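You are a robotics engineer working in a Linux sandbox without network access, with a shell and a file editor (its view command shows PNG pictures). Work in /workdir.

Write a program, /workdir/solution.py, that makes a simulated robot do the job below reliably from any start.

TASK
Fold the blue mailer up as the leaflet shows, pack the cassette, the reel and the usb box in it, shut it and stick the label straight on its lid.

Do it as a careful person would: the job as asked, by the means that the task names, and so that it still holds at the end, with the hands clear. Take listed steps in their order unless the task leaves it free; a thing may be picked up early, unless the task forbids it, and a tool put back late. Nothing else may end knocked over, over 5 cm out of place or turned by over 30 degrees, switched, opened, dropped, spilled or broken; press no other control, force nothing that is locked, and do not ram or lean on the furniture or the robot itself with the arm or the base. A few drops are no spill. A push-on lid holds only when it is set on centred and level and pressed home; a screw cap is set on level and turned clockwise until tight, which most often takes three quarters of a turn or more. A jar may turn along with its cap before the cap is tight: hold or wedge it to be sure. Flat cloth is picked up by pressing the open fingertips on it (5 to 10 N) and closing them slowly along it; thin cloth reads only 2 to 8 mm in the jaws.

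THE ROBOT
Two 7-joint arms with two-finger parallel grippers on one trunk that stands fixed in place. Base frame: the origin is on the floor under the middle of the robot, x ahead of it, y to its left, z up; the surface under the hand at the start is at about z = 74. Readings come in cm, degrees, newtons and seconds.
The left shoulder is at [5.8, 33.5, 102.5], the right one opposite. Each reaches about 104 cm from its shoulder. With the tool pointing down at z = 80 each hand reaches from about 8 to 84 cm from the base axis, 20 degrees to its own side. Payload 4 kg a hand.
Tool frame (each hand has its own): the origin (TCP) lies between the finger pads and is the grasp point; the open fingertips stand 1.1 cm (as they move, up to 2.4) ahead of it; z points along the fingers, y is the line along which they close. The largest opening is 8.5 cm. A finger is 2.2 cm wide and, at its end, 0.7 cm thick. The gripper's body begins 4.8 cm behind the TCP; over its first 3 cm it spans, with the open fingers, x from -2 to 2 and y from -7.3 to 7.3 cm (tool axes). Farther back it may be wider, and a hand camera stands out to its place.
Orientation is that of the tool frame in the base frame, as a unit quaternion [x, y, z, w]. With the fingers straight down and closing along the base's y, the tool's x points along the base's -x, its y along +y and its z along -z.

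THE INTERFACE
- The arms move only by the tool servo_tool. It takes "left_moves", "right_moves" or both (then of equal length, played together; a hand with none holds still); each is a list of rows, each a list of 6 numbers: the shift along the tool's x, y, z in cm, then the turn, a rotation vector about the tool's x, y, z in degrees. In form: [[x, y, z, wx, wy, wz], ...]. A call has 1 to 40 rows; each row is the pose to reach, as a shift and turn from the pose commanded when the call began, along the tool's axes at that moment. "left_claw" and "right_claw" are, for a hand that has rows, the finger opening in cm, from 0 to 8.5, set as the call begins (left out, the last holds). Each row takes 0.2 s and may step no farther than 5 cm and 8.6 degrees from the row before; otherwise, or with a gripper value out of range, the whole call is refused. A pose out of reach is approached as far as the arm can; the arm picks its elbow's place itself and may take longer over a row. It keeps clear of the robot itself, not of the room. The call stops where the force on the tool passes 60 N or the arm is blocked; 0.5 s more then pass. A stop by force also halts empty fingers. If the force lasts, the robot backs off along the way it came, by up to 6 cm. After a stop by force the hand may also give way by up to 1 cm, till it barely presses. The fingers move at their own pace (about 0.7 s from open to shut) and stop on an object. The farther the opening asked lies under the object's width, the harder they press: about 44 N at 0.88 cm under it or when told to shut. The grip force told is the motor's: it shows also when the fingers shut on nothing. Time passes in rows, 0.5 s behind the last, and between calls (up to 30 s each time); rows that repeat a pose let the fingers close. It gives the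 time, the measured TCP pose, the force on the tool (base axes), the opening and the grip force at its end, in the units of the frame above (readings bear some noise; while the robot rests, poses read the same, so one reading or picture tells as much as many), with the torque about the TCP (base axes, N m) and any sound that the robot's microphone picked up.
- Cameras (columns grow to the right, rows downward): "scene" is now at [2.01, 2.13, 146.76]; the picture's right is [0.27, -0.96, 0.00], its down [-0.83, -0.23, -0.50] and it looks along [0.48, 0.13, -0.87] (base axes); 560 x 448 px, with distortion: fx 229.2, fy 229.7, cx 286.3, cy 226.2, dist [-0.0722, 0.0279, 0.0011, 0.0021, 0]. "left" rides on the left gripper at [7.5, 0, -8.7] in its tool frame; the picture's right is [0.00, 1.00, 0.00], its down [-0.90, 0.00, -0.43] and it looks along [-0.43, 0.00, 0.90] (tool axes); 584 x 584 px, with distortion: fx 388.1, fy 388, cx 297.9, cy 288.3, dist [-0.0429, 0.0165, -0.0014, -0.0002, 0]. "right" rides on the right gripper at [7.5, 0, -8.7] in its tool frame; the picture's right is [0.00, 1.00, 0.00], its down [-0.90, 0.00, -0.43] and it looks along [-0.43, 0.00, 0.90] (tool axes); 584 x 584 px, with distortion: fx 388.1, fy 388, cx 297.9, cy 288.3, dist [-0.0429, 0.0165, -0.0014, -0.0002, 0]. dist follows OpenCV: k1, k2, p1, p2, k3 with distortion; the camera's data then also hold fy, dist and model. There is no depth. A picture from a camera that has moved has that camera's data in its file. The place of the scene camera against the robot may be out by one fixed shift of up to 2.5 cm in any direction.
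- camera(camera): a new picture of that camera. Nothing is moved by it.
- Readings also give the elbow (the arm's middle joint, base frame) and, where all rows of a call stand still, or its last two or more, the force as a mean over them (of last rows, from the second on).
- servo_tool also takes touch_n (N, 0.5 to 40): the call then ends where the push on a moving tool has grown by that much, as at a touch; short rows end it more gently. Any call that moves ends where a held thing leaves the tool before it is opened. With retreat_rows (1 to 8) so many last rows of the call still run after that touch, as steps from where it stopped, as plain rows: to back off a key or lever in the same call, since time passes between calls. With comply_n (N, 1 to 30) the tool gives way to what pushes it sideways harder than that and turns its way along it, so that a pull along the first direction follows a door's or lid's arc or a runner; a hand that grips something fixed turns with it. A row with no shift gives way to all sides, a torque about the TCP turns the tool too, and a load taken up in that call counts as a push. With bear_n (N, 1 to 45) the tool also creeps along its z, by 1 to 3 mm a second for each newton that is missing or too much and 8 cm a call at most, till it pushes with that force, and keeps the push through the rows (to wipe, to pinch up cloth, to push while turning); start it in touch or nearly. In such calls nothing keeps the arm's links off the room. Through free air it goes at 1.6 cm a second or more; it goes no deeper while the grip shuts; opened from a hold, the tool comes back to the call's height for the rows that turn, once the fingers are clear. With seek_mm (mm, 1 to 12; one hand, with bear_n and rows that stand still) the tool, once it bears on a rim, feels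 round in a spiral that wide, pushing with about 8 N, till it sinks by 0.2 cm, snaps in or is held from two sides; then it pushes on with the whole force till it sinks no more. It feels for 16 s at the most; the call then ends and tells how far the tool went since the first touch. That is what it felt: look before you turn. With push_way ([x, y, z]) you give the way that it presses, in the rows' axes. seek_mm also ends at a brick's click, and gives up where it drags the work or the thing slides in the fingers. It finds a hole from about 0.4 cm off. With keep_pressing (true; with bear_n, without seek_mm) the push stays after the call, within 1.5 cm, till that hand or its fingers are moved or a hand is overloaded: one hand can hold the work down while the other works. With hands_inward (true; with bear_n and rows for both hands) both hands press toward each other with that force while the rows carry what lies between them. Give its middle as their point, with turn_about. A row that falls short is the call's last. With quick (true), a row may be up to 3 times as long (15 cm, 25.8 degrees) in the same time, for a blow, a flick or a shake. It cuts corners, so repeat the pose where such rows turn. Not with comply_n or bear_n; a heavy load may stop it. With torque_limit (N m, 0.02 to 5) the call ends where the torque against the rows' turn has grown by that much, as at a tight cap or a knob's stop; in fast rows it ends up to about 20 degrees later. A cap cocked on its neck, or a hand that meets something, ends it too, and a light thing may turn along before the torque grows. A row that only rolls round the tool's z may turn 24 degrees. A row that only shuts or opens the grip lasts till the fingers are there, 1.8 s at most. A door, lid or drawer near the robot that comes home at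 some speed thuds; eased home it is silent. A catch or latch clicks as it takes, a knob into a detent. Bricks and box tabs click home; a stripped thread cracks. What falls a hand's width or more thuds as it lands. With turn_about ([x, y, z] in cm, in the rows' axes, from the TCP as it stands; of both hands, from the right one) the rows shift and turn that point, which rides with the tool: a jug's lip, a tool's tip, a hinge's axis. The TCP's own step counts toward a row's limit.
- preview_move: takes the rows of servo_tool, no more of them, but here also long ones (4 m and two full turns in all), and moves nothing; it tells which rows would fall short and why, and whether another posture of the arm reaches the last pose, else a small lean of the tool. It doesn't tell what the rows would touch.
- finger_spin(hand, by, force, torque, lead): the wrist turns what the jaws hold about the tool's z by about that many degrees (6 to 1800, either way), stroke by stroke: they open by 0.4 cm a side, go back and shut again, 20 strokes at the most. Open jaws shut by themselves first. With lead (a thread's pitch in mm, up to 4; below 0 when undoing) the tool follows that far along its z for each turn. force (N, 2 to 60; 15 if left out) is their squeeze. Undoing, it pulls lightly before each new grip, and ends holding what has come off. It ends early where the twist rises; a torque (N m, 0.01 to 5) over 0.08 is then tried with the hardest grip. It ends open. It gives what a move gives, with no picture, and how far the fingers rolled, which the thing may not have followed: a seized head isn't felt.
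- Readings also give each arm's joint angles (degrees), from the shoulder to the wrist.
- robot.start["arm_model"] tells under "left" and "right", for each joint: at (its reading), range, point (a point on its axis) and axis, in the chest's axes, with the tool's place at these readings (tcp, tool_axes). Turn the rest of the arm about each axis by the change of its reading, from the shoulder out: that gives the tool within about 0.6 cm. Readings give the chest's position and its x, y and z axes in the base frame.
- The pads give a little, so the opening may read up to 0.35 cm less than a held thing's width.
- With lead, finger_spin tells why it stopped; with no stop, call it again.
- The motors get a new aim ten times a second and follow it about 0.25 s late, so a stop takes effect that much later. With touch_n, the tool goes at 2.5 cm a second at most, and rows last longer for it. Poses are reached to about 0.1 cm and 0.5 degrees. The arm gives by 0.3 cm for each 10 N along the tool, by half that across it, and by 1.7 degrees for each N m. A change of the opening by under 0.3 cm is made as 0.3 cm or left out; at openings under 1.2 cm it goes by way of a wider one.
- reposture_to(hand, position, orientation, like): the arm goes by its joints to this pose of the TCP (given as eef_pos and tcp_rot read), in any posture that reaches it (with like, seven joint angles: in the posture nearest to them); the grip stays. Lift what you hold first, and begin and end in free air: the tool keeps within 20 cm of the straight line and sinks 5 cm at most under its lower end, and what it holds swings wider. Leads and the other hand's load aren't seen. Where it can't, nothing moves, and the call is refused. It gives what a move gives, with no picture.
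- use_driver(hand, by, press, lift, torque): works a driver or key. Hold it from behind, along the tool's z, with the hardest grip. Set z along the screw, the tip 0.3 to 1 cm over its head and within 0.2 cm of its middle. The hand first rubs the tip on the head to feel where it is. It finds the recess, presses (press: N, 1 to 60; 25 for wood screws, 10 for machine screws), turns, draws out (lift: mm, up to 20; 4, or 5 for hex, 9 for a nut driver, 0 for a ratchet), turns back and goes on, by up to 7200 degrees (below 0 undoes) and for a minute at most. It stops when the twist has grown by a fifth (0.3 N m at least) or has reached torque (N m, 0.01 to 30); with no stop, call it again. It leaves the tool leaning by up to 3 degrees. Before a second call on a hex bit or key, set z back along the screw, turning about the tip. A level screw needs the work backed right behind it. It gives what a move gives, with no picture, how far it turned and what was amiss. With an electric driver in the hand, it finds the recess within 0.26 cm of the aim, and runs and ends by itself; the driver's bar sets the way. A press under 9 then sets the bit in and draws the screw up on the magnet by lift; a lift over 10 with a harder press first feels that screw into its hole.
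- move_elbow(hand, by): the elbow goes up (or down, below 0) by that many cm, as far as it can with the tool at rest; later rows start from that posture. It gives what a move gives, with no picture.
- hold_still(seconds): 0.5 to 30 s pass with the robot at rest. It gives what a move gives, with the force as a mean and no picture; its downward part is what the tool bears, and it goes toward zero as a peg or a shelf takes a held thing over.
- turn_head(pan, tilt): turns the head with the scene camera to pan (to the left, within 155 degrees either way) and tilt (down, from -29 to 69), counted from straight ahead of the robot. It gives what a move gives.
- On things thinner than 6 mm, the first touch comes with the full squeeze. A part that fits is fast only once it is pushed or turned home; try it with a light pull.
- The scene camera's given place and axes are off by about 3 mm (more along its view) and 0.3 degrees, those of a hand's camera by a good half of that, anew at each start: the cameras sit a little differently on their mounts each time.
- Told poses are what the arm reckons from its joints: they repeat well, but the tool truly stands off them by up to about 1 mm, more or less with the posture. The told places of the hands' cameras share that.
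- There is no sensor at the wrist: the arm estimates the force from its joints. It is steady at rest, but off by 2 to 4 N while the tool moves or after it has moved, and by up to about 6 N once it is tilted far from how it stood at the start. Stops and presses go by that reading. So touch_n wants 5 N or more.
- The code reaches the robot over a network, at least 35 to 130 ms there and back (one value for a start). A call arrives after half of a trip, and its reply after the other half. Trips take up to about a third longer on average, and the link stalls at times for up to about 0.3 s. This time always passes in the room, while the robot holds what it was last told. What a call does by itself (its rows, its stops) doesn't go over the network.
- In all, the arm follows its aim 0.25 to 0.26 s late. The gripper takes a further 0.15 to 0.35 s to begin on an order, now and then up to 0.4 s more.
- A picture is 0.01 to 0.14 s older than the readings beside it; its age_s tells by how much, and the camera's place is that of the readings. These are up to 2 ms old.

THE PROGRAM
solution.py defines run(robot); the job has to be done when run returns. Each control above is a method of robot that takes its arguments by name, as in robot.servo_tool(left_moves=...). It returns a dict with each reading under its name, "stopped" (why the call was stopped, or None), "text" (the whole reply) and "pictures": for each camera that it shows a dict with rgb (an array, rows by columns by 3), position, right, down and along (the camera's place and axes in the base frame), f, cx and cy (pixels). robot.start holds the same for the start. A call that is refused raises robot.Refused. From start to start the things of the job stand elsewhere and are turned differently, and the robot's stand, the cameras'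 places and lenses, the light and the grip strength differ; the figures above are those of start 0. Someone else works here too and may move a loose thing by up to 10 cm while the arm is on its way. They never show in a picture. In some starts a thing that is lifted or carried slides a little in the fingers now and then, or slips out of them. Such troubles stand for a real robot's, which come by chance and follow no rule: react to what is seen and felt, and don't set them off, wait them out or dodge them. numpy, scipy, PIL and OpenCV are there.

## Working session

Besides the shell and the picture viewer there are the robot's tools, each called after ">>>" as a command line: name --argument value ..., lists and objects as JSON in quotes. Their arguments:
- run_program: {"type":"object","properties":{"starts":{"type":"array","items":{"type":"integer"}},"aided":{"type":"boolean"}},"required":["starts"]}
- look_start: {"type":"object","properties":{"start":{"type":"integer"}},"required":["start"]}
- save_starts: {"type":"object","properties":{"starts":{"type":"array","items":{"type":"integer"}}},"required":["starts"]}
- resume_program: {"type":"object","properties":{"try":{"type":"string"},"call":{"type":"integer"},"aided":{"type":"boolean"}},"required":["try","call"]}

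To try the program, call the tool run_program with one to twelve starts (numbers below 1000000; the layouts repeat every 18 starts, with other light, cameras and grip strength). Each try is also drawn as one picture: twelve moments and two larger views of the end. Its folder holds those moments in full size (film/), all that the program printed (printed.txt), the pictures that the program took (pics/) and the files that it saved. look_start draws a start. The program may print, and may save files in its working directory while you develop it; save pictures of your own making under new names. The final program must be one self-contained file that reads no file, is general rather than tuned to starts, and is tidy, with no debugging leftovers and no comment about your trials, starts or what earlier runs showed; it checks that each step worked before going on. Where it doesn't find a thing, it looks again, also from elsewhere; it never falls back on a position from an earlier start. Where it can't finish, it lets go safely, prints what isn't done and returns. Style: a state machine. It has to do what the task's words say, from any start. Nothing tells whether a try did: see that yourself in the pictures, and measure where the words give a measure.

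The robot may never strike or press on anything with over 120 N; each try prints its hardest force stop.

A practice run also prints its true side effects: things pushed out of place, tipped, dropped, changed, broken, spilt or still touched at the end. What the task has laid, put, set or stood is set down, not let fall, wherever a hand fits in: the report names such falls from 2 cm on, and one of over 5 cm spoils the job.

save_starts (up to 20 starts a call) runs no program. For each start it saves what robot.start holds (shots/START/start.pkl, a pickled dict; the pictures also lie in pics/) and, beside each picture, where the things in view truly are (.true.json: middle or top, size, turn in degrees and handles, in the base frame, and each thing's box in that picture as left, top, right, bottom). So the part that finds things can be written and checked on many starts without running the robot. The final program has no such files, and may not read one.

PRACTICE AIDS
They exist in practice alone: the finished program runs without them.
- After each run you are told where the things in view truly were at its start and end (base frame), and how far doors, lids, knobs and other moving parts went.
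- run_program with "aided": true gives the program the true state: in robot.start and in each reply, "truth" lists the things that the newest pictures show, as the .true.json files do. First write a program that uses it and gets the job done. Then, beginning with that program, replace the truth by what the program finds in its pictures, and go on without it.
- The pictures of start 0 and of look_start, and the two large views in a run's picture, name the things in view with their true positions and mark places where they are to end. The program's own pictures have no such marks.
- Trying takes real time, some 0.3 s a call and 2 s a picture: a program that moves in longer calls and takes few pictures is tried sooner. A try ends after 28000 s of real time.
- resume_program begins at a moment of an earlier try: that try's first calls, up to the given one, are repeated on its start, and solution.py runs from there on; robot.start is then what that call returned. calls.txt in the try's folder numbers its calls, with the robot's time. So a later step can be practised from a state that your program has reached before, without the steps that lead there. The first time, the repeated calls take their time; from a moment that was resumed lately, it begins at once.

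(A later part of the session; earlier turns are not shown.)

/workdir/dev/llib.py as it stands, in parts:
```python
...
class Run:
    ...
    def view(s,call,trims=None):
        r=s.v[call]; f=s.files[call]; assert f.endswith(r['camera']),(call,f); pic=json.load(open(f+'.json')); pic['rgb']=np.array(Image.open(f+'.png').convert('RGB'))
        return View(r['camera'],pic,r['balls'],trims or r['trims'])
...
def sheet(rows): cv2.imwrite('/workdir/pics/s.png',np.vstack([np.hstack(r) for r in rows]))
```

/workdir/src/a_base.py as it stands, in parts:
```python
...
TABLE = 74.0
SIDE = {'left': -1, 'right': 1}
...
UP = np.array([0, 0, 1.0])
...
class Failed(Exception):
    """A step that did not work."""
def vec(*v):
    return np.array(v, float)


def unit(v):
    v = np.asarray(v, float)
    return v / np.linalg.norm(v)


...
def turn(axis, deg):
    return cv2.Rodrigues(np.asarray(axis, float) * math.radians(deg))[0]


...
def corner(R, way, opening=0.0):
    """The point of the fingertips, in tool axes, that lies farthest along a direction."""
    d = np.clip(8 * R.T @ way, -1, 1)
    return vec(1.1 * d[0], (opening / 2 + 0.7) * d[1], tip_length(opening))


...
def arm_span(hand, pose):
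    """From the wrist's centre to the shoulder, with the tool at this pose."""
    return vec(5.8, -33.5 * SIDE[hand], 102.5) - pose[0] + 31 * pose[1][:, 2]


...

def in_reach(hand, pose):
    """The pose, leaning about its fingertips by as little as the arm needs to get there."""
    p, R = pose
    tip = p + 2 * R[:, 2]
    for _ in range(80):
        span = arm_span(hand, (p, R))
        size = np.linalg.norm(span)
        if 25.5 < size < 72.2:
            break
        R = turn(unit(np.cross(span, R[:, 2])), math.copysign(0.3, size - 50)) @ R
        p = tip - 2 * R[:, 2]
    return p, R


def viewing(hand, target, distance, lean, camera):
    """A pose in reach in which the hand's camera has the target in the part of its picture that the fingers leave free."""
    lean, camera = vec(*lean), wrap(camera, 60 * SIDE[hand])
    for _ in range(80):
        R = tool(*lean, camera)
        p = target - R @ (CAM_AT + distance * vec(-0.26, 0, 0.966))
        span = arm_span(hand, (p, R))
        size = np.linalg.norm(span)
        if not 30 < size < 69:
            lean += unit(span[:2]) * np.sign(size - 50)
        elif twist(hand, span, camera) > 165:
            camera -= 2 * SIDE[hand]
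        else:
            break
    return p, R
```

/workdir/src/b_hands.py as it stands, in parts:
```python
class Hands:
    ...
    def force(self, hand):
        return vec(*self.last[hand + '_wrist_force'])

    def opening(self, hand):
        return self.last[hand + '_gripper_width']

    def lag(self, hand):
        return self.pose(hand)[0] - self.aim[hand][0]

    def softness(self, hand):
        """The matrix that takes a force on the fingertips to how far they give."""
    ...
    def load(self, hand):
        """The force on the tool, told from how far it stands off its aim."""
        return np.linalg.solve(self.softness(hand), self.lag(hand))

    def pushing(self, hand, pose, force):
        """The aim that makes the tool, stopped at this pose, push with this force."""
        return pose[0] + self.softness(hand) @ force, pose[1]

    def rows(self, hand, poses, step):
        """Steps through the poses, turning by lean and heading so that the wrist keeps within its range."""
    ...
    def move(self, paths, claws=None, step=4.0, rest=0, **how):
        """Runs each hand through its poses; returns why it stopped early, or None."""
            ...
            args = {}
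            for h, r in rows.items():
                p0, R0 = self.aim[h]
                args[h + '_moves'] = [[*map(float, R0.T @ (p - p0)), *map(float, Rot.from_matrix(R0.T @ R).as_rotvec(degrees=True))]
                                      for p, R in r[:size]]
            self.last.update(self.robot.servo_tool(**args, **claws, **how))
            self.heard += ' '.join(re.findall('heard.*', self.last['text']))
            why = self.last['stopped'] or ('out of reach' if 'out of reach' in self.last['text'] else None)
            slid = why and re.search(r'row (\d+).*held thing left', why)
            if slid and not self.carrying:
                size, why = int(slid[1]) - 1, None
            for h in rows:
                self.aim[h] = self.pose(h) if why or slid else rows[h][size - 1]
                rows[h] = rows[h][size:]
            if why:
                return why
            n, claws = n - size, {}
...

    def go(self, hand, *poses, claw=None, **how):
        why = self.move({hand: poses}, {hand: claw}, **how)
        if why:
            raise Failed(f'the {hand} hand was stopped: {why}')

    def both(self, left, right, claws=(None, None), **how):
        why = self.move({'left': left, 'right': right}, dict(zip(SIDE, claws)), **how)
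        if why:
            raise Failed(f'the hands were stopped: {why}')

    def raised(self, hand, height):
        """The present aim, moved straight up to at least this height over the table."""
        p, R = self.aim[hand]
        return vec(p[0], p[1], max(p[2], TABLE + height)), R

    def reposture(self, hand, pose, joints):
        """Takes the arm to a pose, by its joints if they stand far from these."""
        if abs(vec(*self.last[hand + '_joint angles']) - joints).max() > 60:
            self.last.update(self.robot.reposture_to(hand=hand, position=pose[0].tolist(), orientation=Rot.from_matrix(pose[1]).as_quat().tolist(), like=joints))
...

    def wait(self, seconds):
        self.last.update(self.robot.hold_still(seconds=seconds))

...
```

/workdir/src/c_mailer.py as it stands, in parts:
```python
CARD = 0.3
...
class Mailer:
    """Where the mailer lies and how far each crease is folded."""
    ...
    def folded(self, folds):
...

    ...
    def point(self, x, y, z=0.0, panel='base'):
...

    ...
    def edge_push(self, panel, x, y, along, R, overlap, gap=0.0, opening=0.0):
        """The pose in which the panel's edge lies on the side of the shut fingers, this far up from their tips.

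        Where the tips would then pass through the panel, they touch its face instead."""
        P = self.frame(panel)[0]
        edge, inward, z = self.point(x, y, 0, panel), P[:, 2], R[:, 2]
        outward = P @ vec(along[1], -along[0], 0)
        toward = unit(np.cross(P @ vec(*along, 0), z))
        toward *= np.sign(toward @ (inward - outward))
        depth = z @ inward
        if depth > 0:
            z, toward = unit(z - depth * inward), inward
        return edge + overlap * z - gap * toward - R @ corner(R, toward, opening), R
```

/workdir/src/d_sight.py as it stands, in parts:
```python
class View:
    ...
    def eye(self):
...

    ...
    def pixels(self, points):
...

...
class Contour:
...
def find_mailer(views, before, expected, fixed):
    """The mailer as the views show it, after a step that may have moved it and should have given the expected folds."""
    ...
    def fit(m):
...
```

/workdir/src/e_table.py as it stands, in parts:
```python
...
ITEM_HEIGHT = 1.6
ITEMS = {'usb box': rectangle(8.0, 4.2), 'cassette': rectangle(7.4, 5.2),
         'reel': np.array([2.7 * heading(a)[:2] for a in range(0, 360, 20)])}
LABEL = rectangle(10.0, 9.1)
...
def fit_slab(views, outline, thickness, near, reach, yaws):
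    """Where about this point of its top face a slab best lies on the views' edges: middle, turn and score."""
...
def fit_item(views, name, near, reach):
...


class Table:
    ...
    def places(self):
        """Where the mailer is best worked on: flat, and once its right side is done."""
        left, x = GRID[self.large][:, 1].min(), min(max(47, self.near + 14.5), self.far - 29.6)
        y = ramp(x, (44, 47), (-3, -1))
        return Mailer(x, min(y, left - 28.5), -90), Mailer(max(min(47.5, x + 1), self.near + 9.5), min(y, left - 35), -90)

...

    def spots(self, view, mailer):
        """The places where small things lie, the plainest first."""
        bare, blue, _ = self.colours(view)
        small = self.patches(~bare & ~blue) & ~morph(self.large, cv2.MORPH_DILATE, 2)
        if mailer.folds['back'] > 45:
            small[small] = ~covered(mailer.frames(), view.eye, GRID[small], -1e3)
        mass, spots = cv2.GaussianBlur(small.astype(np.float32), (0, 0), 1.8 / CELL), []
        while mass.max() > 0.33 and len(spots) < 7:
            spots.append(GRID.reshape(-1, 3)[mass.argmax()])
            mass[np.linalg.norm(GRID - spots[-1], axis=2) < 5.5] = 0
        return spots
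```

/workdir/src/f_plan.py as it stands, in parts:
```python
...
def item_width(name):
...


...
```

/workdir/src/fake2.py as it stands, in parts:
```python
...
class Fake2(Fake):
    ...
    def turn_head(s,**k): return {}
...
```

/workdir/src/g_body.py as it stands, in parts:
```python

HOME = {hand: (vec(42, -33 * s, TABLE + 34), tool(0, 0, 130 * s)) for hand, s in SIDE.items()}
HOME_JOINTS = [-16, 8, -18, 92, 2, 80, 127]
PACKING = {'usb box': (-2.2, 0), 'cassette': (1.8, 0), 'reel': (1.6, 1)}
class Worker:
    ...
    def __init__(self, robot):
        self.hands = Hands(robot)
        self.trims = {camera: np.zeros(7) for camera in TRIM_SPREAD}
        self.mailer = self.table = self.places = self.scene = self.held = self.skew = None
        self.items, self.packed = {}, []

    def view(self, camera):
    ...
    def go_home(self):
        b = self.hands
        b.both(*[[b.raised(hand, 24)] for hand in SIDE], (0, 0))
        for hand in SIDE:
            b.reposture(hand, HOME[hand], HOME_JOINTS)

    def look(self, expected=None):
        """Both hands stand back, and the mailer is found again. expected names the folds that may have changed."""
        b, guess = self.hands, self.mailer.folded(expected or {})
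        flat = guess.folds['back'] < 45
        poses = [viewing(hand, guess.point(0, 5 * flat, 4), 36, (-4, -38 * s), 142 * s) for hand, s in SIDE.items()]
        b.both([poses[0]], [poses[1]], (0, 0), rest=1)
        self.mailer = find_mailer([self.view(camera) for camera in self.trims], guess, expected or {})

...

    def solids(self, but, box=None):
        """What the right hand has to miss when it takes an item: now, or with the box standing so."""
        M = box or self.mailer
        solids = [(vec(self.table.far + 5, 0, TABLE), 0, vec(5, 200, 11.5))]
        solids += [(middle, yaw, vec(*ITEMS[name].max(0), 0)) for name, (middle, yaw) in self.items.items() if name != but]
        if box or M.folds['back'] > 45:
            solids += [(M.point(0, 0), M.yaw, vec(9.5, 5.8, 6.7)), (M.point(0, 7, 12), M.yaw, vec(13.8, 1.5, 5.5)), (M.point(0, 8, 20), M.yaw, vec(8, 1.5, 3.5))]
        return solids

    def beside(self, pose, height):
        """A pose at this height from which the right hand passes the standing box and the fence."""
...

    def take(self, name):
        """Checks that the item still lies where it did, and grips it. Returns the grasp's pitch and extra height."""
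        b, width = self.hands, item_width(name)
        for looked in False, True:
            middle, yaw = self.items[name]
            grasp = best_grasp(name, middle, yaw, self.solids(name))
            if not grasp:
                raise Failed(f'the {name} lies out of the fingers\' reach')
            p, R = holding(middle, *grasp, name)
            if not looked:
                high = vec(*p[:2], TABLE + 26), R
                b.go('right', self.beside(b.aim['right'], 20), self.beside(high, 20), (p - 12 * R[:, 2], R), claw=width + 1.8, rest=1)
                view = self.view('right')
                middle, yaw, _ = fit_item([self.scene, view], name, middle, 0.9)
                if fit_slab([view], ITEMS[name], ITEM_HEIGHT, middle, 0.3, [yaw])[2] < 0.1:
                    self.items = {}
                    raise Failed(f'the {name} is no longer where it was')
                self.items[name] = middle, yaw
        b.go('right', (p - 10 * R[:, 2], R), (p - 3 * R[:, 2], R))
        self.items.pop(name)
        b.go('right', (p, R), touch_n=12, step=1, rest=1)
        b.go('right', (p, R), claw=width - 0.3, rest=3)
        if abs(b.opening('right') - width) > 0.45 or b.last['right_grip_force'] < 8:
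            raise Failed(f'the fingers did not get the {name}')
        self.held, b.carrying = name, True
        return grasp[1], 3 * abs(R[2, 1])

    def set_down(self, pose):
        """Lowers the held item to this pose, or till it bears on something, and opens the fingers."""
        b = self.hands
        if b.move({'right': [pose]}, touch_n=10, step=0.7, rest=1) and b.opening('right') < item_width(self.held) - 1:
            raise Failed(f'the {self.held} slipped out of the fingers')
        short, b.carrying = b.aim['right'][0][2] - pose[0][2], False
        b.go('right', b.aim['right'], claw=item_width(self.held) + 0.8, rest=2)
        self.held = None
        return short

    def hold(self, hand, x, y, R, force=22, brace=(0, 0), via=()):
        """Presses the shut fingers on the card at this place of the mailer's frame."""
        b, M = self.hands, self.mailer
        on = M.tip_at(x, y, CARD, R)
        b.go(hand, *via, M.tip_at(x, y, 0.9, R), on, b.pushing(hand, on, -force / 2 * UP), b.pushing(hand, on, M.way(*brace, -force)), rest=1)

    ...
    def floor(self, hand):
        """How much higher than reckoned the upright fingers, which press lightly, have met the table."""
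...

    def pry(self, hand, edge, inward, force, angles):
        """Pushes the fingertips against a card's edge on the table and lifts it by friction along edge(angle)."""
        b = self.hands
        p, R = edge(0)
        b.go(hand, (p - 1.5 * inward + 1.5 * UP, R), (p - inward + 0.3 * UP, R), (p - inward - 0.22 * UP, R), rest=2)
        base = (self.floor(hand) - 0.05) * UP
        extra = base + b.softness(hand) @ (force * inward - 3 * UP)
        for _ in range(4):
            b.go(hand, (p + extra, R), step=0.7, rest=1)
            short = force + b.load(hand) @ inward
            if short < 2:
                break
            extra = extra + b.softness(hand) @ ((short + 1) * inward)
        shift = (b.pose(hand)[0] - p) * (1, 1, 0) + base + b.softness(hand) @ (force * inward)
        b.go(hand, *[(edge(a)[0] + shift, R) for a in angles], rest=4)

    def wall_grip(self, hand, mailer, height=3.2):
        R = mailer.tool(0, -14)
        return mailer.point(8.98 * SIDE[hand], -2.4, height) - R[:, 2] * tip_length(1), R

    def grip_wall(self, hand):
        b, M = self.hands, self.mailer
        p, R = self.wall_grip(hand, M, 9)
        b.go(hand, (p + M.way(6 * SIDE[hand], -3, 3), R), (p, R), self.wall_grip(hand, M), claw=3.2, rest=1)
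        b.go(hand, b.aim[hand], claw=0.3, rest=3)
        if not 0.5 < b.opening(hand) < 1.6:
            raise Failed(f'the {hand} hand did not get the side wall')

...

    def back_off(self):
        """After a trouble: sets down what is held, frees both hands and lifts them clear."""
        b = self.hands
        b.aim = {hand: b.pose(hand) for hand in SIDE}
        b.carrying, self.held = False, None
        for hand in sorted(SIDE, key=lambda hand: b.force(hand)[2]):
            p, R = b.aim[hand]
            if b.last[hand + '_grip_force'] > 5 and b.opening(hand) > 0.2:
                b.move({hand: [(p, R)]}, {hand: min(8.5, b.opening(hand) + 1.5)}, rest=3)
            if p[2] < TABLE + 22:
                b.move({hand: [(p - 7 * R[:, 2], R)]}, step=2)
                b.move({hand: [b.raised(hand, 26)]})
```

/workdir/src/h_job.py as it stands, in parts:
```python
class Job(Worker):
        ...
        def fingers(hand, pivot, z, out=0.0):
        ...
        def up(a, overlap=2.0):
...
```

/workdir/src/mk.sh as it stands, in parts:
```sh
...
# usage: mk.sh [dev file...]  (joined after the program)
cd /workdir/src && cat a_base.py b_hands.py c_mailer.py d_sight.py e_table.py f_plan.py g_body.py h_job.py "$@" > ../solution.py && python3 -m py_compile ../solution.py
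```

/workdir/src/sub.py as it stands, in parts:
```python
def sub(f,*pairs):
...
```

```bash
cd /workdir; sed -n '/STATE 57/,$p' runs/047_start42/log.txt | cut -c1-210; python3 - <<'P'
import pickle
d=pickle.load(open('/workdir/runs/047_start42/dev.pkl','rb'))
for k,v in d['T'].items():
    if 'label' in k or k=='blue mailer': print(v)
P
```

```text
STATE 57 fetch_label call 458 t 914
  462 915s go_home:871<fetch_label:1468 l[44.8,13.6,99.2]F[-0,-2,-0]w0.0 r[44.8,-16.5,99.0]F[4,1,2]w0.0 |   
  463 917s go_home:873<fetch_label:1468 l[42.0,33.0,108.1]F[1,-1,-1]w0.0 |   
  464 921s go_home:873<fetch_label:1468 r[42.0,-33.0,108.0]F[0,1,2]w0.0 |   
  465 922s go_home:873<fetch_label:1468 r[42.0,-32.9,108.0]F[0,1,3]w0.0 |   
  467 924s fetch_label:1472 l[49.0,38.4,105.4]F[1,-1,-1]w0.0 |   
  469 930s fetch_label:1478 l[42.1,33.0,108.2]F[-0,-1,-0]w0.0 r[48.8,31.9,83.2]F[2,-0,4]w2.6 |   
  470 931s fetch_label:1479 r[48.1,36.2,82.5]F[1,0,4]w2.6 |   
  471 933s fetch_label:1480 r[48.0,36.2,82.8]F[-1,-1,2]w0.0 |  label@50.0,43.0,82.1,-73.0t7  
  472 936s fetch_label:1481 r[48.1,36.2,90.1]F[1,1,2]w0.0 |  label@49.9,42.5,87.5,-69.0t28  
  473 940s fetch_label:1482 r[44.7,0.5,93.5]F[4,2,2]w0.0 |  label@47.8,6.2,90.9,-81.0t29  
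STATE 58 lay_label call 473 t 940
  475 944s lay_label:1499 l[45.9,0.0,96.8]F[1,0,-1]w0.0 r[43.5,-9.4,91.0]F[2,1,2]w0.0 |  label@47.5,-3.8,89.9,-91.0t21  
  476 945s lay_label:1501 r[43.6,-9.4,88.0]F[3,-1,1]w0.0 |  label@47.6,-3.8,86.7,-90.0t22  
  477 949s lay_label:1502 r[43.7,-9.4,82.1]F[3,1,1]w0.0 |  label@47.6,-3.4,81.3,-88.0t7  
  479 951s lay_label:1506 r[43.5,-9.4,88.0]F[2,1,2]w0.0 |  label@47.6,-3.7,87.0,-91.0t20  
  480 952s lay_label:1501 r[42.9,-9.2,88.0]F[2,2,0]w0.0 |  label@47.0,-3.7,86.9,-92.0t21  
  481 955s lay_label:1502 r[43.0,-9.2,82.2]F[1,-1,3]w0.0 |  label@46.9,-3.3,81.3,-89.0t8  
  483 958s lay_label:1506 r[42.8,-9.2,88.0]F[2,-1,1]w0.0 |  label@47.0,-3.6,87.1,-92.0t20  
  484 959s lay_label:1501 r[43.4,-9.3,88.0]F[2,0,1]w0.0 |  label@47.3,-3.6,87.0,-90.0t21  
  485 962s lay_label:1502 r[43.5,-9.4,82.1]F[3,1,2]w0.0 |  label@47.2,-3.3,81.3,-87.0t7  
  487 964s lay_label:1506 r[43.4,-9.3,88.0]F[3,1,2]w0.0 |  label@47.2,-3.6,87.1,-90.0t20  
  488 966s lay_label:1510 l[47.5,-2.6,85.5]F[1,-2,-0]w0.0 |  label@44.9,-4.2,85.6,-59.0t72  
  489 968s lay_label:1511 l[47.4,-2.5,83.1]F[-2,1,3]w0.0 |  label@44.8,-4.2,85.7,-53.0t77  
  490 970s lay_label:1512 r[42.5,-9.5,82.7]F[1,-1,2]w1.0 |  label@44.6,-2.5,82.6,-68.0t12  
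  491 972s lay_label:1513 r[42.5,-11.2,83.1]F[3,1,4]w1.1 |  label@43.9,-3.8,83.5,-65.0t25 stopped in row 4 (right hand): the held thing left the tool; the commanded pose is now the measured one 
  492 973s lay_label:1513 r[42.3,-14.4,83.5]F[2,-0,3]w1.1 |  label@43.2,-6.7,81.6,-60.0t13  
  493 975s lay_label:1514 r[42.0,-17.4,93.5]F[2,0,0]w1.1 |  label@42.8,-10.2,90.4,-57.0t27  
  494 976s let_go:970<lay_label:1515 l[47.6,-2.6,93.6]F[1,-0,-1]w0.0 |   
  495 979s look:880<lay_label:1516 l[44.0,13.7,99.3]F[-0,-1,-0]w0.0 r[43.9,-16.6,99.1]F[4,-2,2]w0.0 |  label@44.3,-12.2,92.5,-60.0t67  
LOOK 496 47.0,-1.5,-88.0 front=87 back=91 lid=91 tuck=85 LO=89 LT=82 LI=97 LBE=84 LFE=82 LW=102 RO=90 RT=89 RI=91 RBE=85 RFE=86 RW=102 cpu0.2  || off 0.01,0.14,0.0 front+3 tuck+3 LFE+8 RFE+4 OVERRIDE
STATE 59 rub_label call 495 t 979
  499 982s rub_label:1524 l[46.8,5.5,82.8]F[-0,-1,-0]w0.0 |   
  500 990s rub_label:1527 r[47.3,-8.7,85.1]F[3,1,0]w0.0 | lid=89 tuck=91 BM@47.6,-5.6,74.1,-90.0t0 label@47.3,-2.5,82.7,-48.0t3  
  501 995s rub_label:1527 r[49.0,-8.7,85.0]F[1,-1,2]w0.3 | lid=91 tuck=88 BM@48.3,-4.0,74.1,-91.0t0 label@49.4,-2.2,82.4,-58.0t18  
  502 1000s rub_label:1527 r[45.4,-8.9,85.1]F[2,0,2]w0.0 |  BM@49.1,-3.3,74.1,-87.0t0 label@47.3,-1.8,85.3,-72.0t19  
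  503 1004s rub_label:1527 r[50.5,-3.0,82.8]F[-0,2,0]w0.0 |  label@53.9,7.5,78.6,-93.0t66 stopped in row 16 (right hand): the held thing left the tool; the commanded pose is now the measured one 
  504 1007s rub_label:1527 r[50.9,-8.7,85.1]F[2,0,0]w0.0 |  BM@49.2,-4.0,74.1,-88.0t0 label@53.9,7.2,78.3,-91.0t59  
  505 1012s rub_label:1527 r[43.8,-8.9,85.1]F[0,-0,1]w0.0 |   
  506 1014s rub_label:1528 r[43.8,-8.9,90.0]F[4,-1,0]w0.0 |   
  507 1015s let_go:970<rub_label:1529 l[47.0,5.4,93.5]F[0,-1,-0]w0.0 |   
  508 1017s look:880<rub_label:1530 l[43.9,13.7,99.5]F[-0,-2,-2]w0.0 r[43.8,-16.4,99.1]F[1,0,2]w0.0 |   
LOOK 509 49.1,-3.1,-87.8 front=87 back=91 lid=90 tuck=86 LO=100 LT=82 LI=97 LBE=84 LFE=90 LW=102 RO=85 RT=88 RI=91 RBE=85 RFE=89 RW=102 cpu0.2  || off 0.04,-1.00,0.0 front+3 LO-10 RO+4 OVERRIDE
  512 1020s rub_label:1531 l[45.9,0.0,97.2]F[-1,-2,-0]w0.0 |   
  514 1021s go_home:871<rub_label:1533 l[45.9,0.1,98.4]F[-0,-1,-2]w0.0 r[43.8,-16.4,99.1]F[2,1,3]w0.0 |   
  515 1024s go_home:873<rub_label:1533 l[42.0,32.9,108.3]F[-0,-1,0]w0.0 |   
  516 1028s go_home:873<rub_label:1533 r[42.1,-33.0,108.0]F[0,2,2]w0.0 |   
  517 1029s go_home:873<rub_label:1533 r[41.9,-32.9,108.0]F[1,2,1]w0.0 |   
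{'name': 'blue mailer', 'centre': [49.2, -4.1, 74.1], 'size': [18.6, 11.3, 0.3], 'yaw': -88.0, 'tilt': 0, 'foot_top_z': [74.0, 74.3]}
{'name': 'label', 'centre': [53.9, 7.3, 78.2], 'size': [10.0, 9.1, 0.0], 'yaw': -90.0, 'tilt': 58, 'foot_top_z': [74.0, 82.5]}
{'name': 'label feeder', 'centre': [53.6, 44.1, 77.7], 'size': [12.0, 11.8, 7.5], 'yaw': -73.0, 'tilt': 0, 'foot_top_z': [74.0, 81.5]}
```

```bash
cd /workdir; cat > dev/lab1.py <<'P'
import sys; exec(open('/workdir/dev/llib.py').read())
r=Run(sys.argv[1]); ims=[]
for n,v in sorted(r.v.items()):
    if v['by']=='label_on_lid':
        V=r.view(n); L=r.looks[max(k for k in r.looks if k<n)]; M=Mailer(*L['true']); t=v['T'].get('label'); print(n,t and (t['centre'],t['yaw'],t['tilt']),'goal',M.point(2,0).round(2),round(M.yaw,1),'eye',V.eye.round(1))
        for z in 6.65,7.0,7.3:
            m,y,s=fit_slab([V],LABEL,0,M.point(2,0,z),2.4,M.yaw+np.arange(-20,21,4)); print('   ',z,m.round(2),round(y,1),round(s,2))
        im=V.rgb[...,::-1].astype(np.uint8).copy(); P=np.c_[LABEL,np.zeros(4)]@turn(UP,y).T+m
        cv2.polylines(im,[np.round(V.pixels(P)).astype(np.int32)],True,(0,0,255),1); ims.append(im[:420])
sheet([ims[:3]])
P
python3 dev/lab1.py 047_start42
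```

```text
478 ([47.6, -3.4, 81.3], -88.0, 7) goal [47.2  -3.42 74.  ] -87.6 eye [ 41.3  -4.8 106.2]
    6.65 [47.84 -3.45 80.65] -87.1 0.37
    7.0 [47.5  -3.59 81.  ] -88.6 0.52
    7.3 [47.5  -3.59 81.3 ] -87.6 0.67
482 ([46.9, -3.3, 81.3], -89.0, 8) goal [47.2  -3.42 74.  ] -87.6 eye [ 41.3  -4.8 106.2]
    6.65 [47.1  -3.45 80.65] -86.6 0.45
    7.0 [46.9  -3.42 81.  ] -89.1 0.65
    7.3 [46.87 -3.45 81.3 ] -88.6 0.7
486 ([47.2, -3.3, 81.3], -87.0, 7) goal [47.2  -3.42 74.  ] -87.6 eye [ 41.3  -4.8 106.2]
    6.65 [47.24 -3.39 80.65] -87.1 0.47
    7.0 [47.2  -3.45 81.  ] -86.9 0.66
    7.3 [47.17 -3.49 81.3 ] -86.4 0.66
513 ([53.9, 7.3, 78.2], -90.0, 58) goal [49.24 -6.06 74.  ] -87.8 eye [ 41.2  -4.7 106.5]
    6.65 [50.37 -8.49 80.65] -87.8 0.43
    7.0 [50.17 -8.36 81.  ] -87.8 0.42
    7.3 [50.   -8.26 81.3 ] -87.8 0.42
```

View /workdir/pics/s.png

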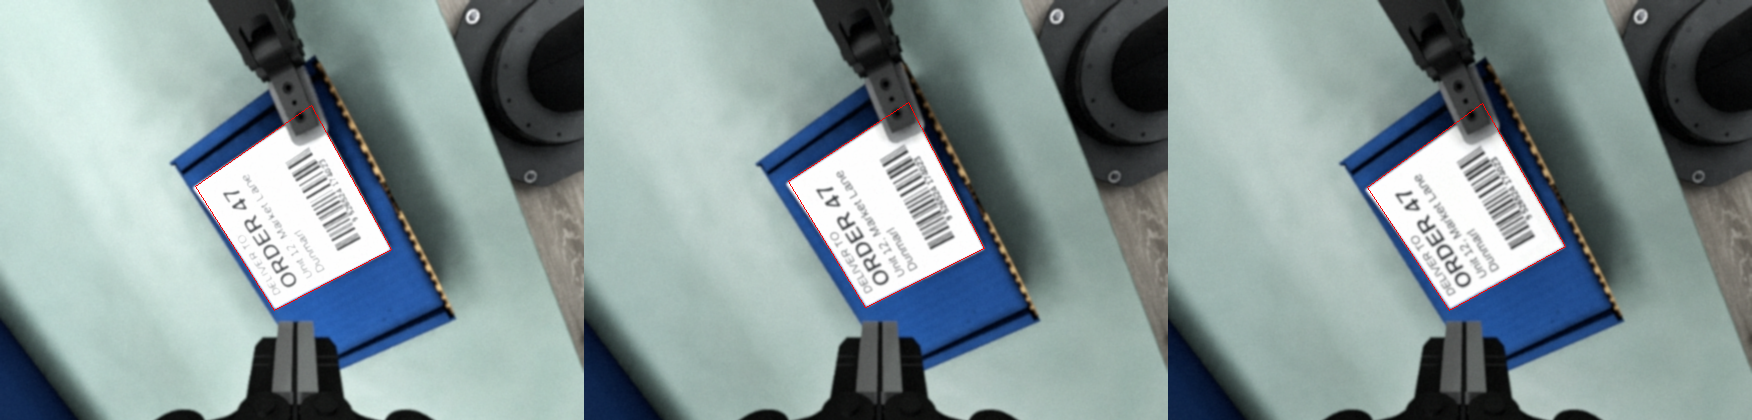

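```bash
cd /workdir/src; cp -r /workdir/src /workdir/src_047; python3 - <<'P'
from sub import sub
# ---------------- base
sub('a_base.py',(('def in_reach','def viewing'),'''def steepness(span):
    """How steeply the upper arm has to rise, with the elbow up. Near upright the shoulder's joints wind up."""
    size = np.linalg.norm(span)
    return math.degrees(math.acos(min(1, (size ** 2 + 778) / (84 * size))) - math.asin(span[2] / size))


def in_reach(hand, pose):
    """The pose, leaning about its fingertips by as little as the arm needs to get there."""
    p, R = pose
    tip = p + 2 * R[:, 2]
    for _ in range(120):
        span = arm_span(hand, (p, R))
        size = np.linalg.norm(span)
        if 25.5 < size < 72.2 and steepness(span) < 80:
            break
        R = turn(unit(np.cross(span, R[:, 2])), math.copysign(0.3, size - 65)) @ R
        p = tip - 2 * R[:, 2]
    return p, R


'''),("""        if not 30 < size < 69:
            lean += unit(span[:2]) * np.sign(size - 50)""","""        if not 30 < size < 69 or steepness(span) > 76:
            lean += unit(span[:2]) * np.sign(size - 65)"""))
# ---------------- hands
sub('b_hands.py',(("            slid = why and","    def go(self"),'''            if why:
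                aims, self.aim = self.aim, {h: self.pose(h) for h in SIDE}
                slid = not self.carrying and re.search(r'row (\\d+).*held thing left', why)
                return self.move({h: rows[h][int(slid[1]) - 1:] if h in rows else [aims[h]] for h in SIDE}, step=step, **how) if slid else why
            for h in rows:
                self.aim[h], rows[h] = rows[h][size - 1], rows[h][size:]
            n, claws = n - size, {}
        return None

'''),("    def raised(self",'''    def press(self, hand, pose, way, force):
        """Pushes on what the fingertips meet at about this pose, feeding on till the force is there. Returns where they stand."""
        p, R = self.pushing(hand, pose, force * way)
        for _ in range(4):
            self.go(hand, (p, R), step=0.7, rest=1)
            short = force + self.load(hand) @ way
            if short < 2:
                break
            p, R = self.pushing(hand, (p, R), (short + 1) * way)
        return self.pose(hand)[0]

    def settle(self):
        """With the hands at rest in free air: takes them to be aimed where they stand."""
        self.aim = {h: self.pose(h) if np.linalg.norm(self.lag(h)) > 0.25 else self.aim[h] for h in SIDE}

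    def wound(self, hand):
        shoulder, lift = self.last[hand + '_joint angles'][:2]
        return abs(shoulder) > 110 or lift < -15

    def raised(self'''),("    def wait(self",'''    def turn_head(self, pan):
        self.last.update(self.robot.turn_head(pan=pan, tilt=58))

    def wait(self'''))
sub('c_mailer.py',("""        return edge + overlap * z - gap * toward - R @ corner(R, toward, opening), R
""","""        p = edge + overlap * z - gap * toward - R @ corner(R, toward, opening)
        sunk = TABLE - 0.05 - (p + R @ corner(R, -UP, opening))[2]
        return p + max(sunk, 0) / R[2, 2] * R[:, 2], R
"""))
sub('e_table.py',("Mailer(x, min(y, left - 28.5), -90)","Mailer(x, min(y, left - 28.5), -88)"),
 ("def spots(self, view, mailer):","def spots(self, view, mailer, least):"),("mass.max() > 0.33","mass.max() > least"))
# ---------------- body
sub('g_body.py',("vec(42, -33 * s, TABLE + 34)","vec(46, -35 * s, TABLE + 30)"),("[-16, 8, -18, 92, 2, 80, 127]","[-10, 15, -15, 88, 4, 77, 130]"),
("        self.items, self.packed = {}, []\n","        self.items, self.packed, self.expected, self.fixed = {}, [], {}, set()\n"),
("""            b.reposture(hand, HOME[hand], HOME_JOINTS)
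""","""            b.reposture(hand, HOME[hand], HOME_JOINTS)
        b.settle()
"""),
(("    def look(self","    def solids"),'''    def look(self):
        """Both hands stand back, and the mailer is found again, with the folds that the step was expected to change."""
        b, M = self.hands, self.mailer
        if any(map(b.wound, SIDE)):
            self.go_home()
        flat = M.folded(self.expected).folds['back'] < 45
        poses = [viewing(hand, M.point(0, 5 * flat, 4), 36, (-4, -38 * s), 142 * s) for hand, s in SIDE.items()]
        b.both([poses[0]], [poses[1]], (0, 0), rest=1)
        b.settle()
        self.mailer, self.expected = find_mailer([self.view(camera) for camera in self.trims], M, self.expected, self.fixed), {}

    def find_items(self):
        """Looks for the items that are not yet packed: from the head, then at each spot from the right hand; if need be, once more."""
        b, wanted, fits = self.hands, set(ITEMS) - set(self.packed), []
        self.go_home()
        self.scene = self.view('scene')
        tops = lambda view, least: [spot + (view.eye - spot) * (1, 1, 0) / 80 + ITEM_HEIGHT * UP for spot in self.table.spots(view, self.mailer, least)]
        spots = tops(self.scene, 0.33) + [middle for middle, _ in self.items.values()]
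        for again in False, True:
            for top in spots:
                if all(np.linalg.norm(top - middle) > 3.5 or score < 0.2 for score, _, middle, _ in fits):
                    pose = viewing('right', top, 30, (-11, 5), 150 - 40 * again)
                    b.go('right', b.raised('right', 26), (vec(*pose[0][:2], TABLE + 26), pose[1]), pose, rest=1)
                    views = [self.scene, self.view('right')]
                    for name in wanted:
                        middle, yaw, score = fit_item(views, name, top, 2.8)
                        fits.append((score, name, middle, yaw))
            b.go('right', b.raised('right', 26))
            self.items = {}
            for score, name, middle, yaw in sorted(fits, key=lambda fit: -fit[0]):
                if score > 0.14 and name not in self.items and all(np.linalg.norm(middle - m) > 3.5 for m, _ in self.items.values()):
                    self.items[name] = middle, yaw
            if again or len(self.items) == len(wanted):
                return
            self.go_home()
            b.turn_head(-22)
            spots = tops(self.view('scene'), 0.18)
            b.turn_head(3)

    def in_box(self, name):
        """Whether the right hand's camera, from above, sees the item in the tray."""
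        b, M = self.hands, self.mailer
        pose = viewing('right', M.point(0, 0), 30, (-14, 0), 180)
        b.go('right', b.raised('right', 26), self.beside(pose, 24), pose, rest=1)
        view = self.view('right')
        b.go('right', self.beside(pose, 24))
        return max(fit_item([view], name, M.point(x, 0, CARD + k * ITEM_HEIGHT), 2.8)[2] for x in (-3, 3) for k in (1, 2)) > 0.2

'''),
("""claw=width - 0.3, rest=3)""","""claw=width - 0.3, rest=6)"""),
("self.held, b.carrying = name, True","self.held, b.carrying = (name, (p, R)), True"),
(("    def set_down","    def hold(self"),'''    def set_down(self, pose, slack=100.0):
        """Lowers the held item to this pose, or till it bears on something no higher than the slack, and opens the fingers."""
        b, name = self.hands, self.held[0]
        b.move({'right': [pose]}, touch_n=10, step=0.7, rest=1)
        if b.opening('right') < item_width(name) - 1:
            raise Failed(f'the {name} slipped out of the fingers')
        if b.aim['right'][0][2] - pose[0][2] > slack:
            raise Failed(f'the {name} met something on its way down')
        self.held, b.carrying = None, False
        b.go('right', b.aim['right'], claw=item_width(name) + 0.8, rest=4)

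'''),
(("    def pry(self","    def wall_grip"),'''    def pry(self, hand, edge, inward, force, angles):
        """Pushes the fingertips against a card's edge on the table and lifts it by friction along edge(angle)."""
        b = self.hands
        p, R = edge(0)
        b.go(hand, (p - 1.5 * inward + 1.5 * UP, R), (p - inward + 0.3 * UP, R), (p - inward - 0.22 * UP, R), rest=2)
        base = (self.floor(hand) - 0.05) * UP
        at = b.press(hand, b.pushing(hand, (p + base, R), -3 * UP), inward, force)
        shift = (at - p) * (1, 1, 0) + base + b.softness(hand) @ (force * inward)
        b.go(hand, *[(edge(a)[0] + shift + min(a / 60, 0.12) * inward, R) for a in angles], rest=4)

'''),
("claw=0.3, rest=3)","claw=0.3, rest=5)"),
(("    def back_off",None),'''    def back_off(self):
        """After a trouble: puts a held item back, frees both hands and lifts them clear."""
        b = self.hands
        b.aim = {hand: b.pose(hand) for hand in SIDE}
        if self.held and b.opening('right') > item_width(self.held[0]) - 1:
            (p, R), now = self.held[1], b.raised('right', 12)
            b.move({'right': [now, self.beside(now, 9.6), self.beside((p, R), 4), (p + 3.5 * UP, R)]}, step=3)
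            self.set_down((p - UP, R))
        self.held, b.carrying = None, False
        for hand in sorted(SIDE, key=lambda hand: b.force(hand)[2]):
            p, R = b.aim[hand]
            if b.last[hand + '_grip_force'] > 5 and b.opening(hand) > 0.2:
                b.move({hand: [(p, R)]}, {hand: min(8.5, b.opening(hand) + 1.5)}, rest=4)
            if p[2] < TABLE + 22:
                b.move({hand: [(p - 7 * R[:, 2], R)]}, step=2)
                b.move({hand: [b.raised(hand, 26)]})
'''))
P
grep -n "self.look(" h_job.py g_body.py | wc -l; cat ../dev/ear1.py | head -30
```

```text
16
import sys,runpy,itertools; sys.path.insert(0,'/workdir/src')
from fake import *
G=runpy.run_path('/workdir/solution.py')['Job'].survey.__globals__; globals().update({k:v for k,v in G.items() if not k.startswith('__') and k!='clearance'})
def leaf(W,Y0=7.4,edge=-28.5):
    u=unit([11.65,27.5]); y=W[:,1]-Y0; z=W[:,2]-74; a=y*u[0]+z*u[1]; n=y*u[1]-z*u[0]
    d=abs(np.c_[W[:,0]-edge+21,a-15,n-1.5])-[21,15,1.5]; return (np.linalg.norm(d.clip(0),axis=1)+np.minimum(d.max(1),0)).min()
M=Mailer(0,0,0,{'back':90,'front':88,'lid':-20,'left front ear':88})
def test(a,lx,ly,roll,x,y=8.4,gap=0):
    R=M.tool(-lx,ly,-90+roll); S=M.folded({'left back ear':a}); p,R=S.face_push('left back ear',-x,y,R,gap); out={}
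    for lid,back in((-20,90),(-20,82),(-21,95)):
        for k,d in clearance(G,S.folded({'lid':lid,'back':back}) if 0 else S.folded({'lid':lid+back-90}),p,R,0).items():
            if k[0]=='left back ear' and k[1].startswith('pad'): d=9 if d>-0.2 else d
            out[k]=min(out.get(k,9),d)
    out['leaf','']=leaf(cloud(0)[0]@R.T+p); k=min(out,key=out.get); return out[k],k
if __name__=='__main__':
  for a in (-48,-25,0,30):
    res=[(test(a,lx,ly,roll,x,y),lx,ly,roll,x,y) for lx in(40,48,55) for ly in(-6,-13,-20) for roll in(0,-25,25,45) for x,y in((13.2,8.4),(13.6,9))]
    print(a,[(round(r[0][0],1),r[0][1][0][-6:],*r[1:]) for r in sorted(res,key=lambda r:-r[0][0])[:7]])
```

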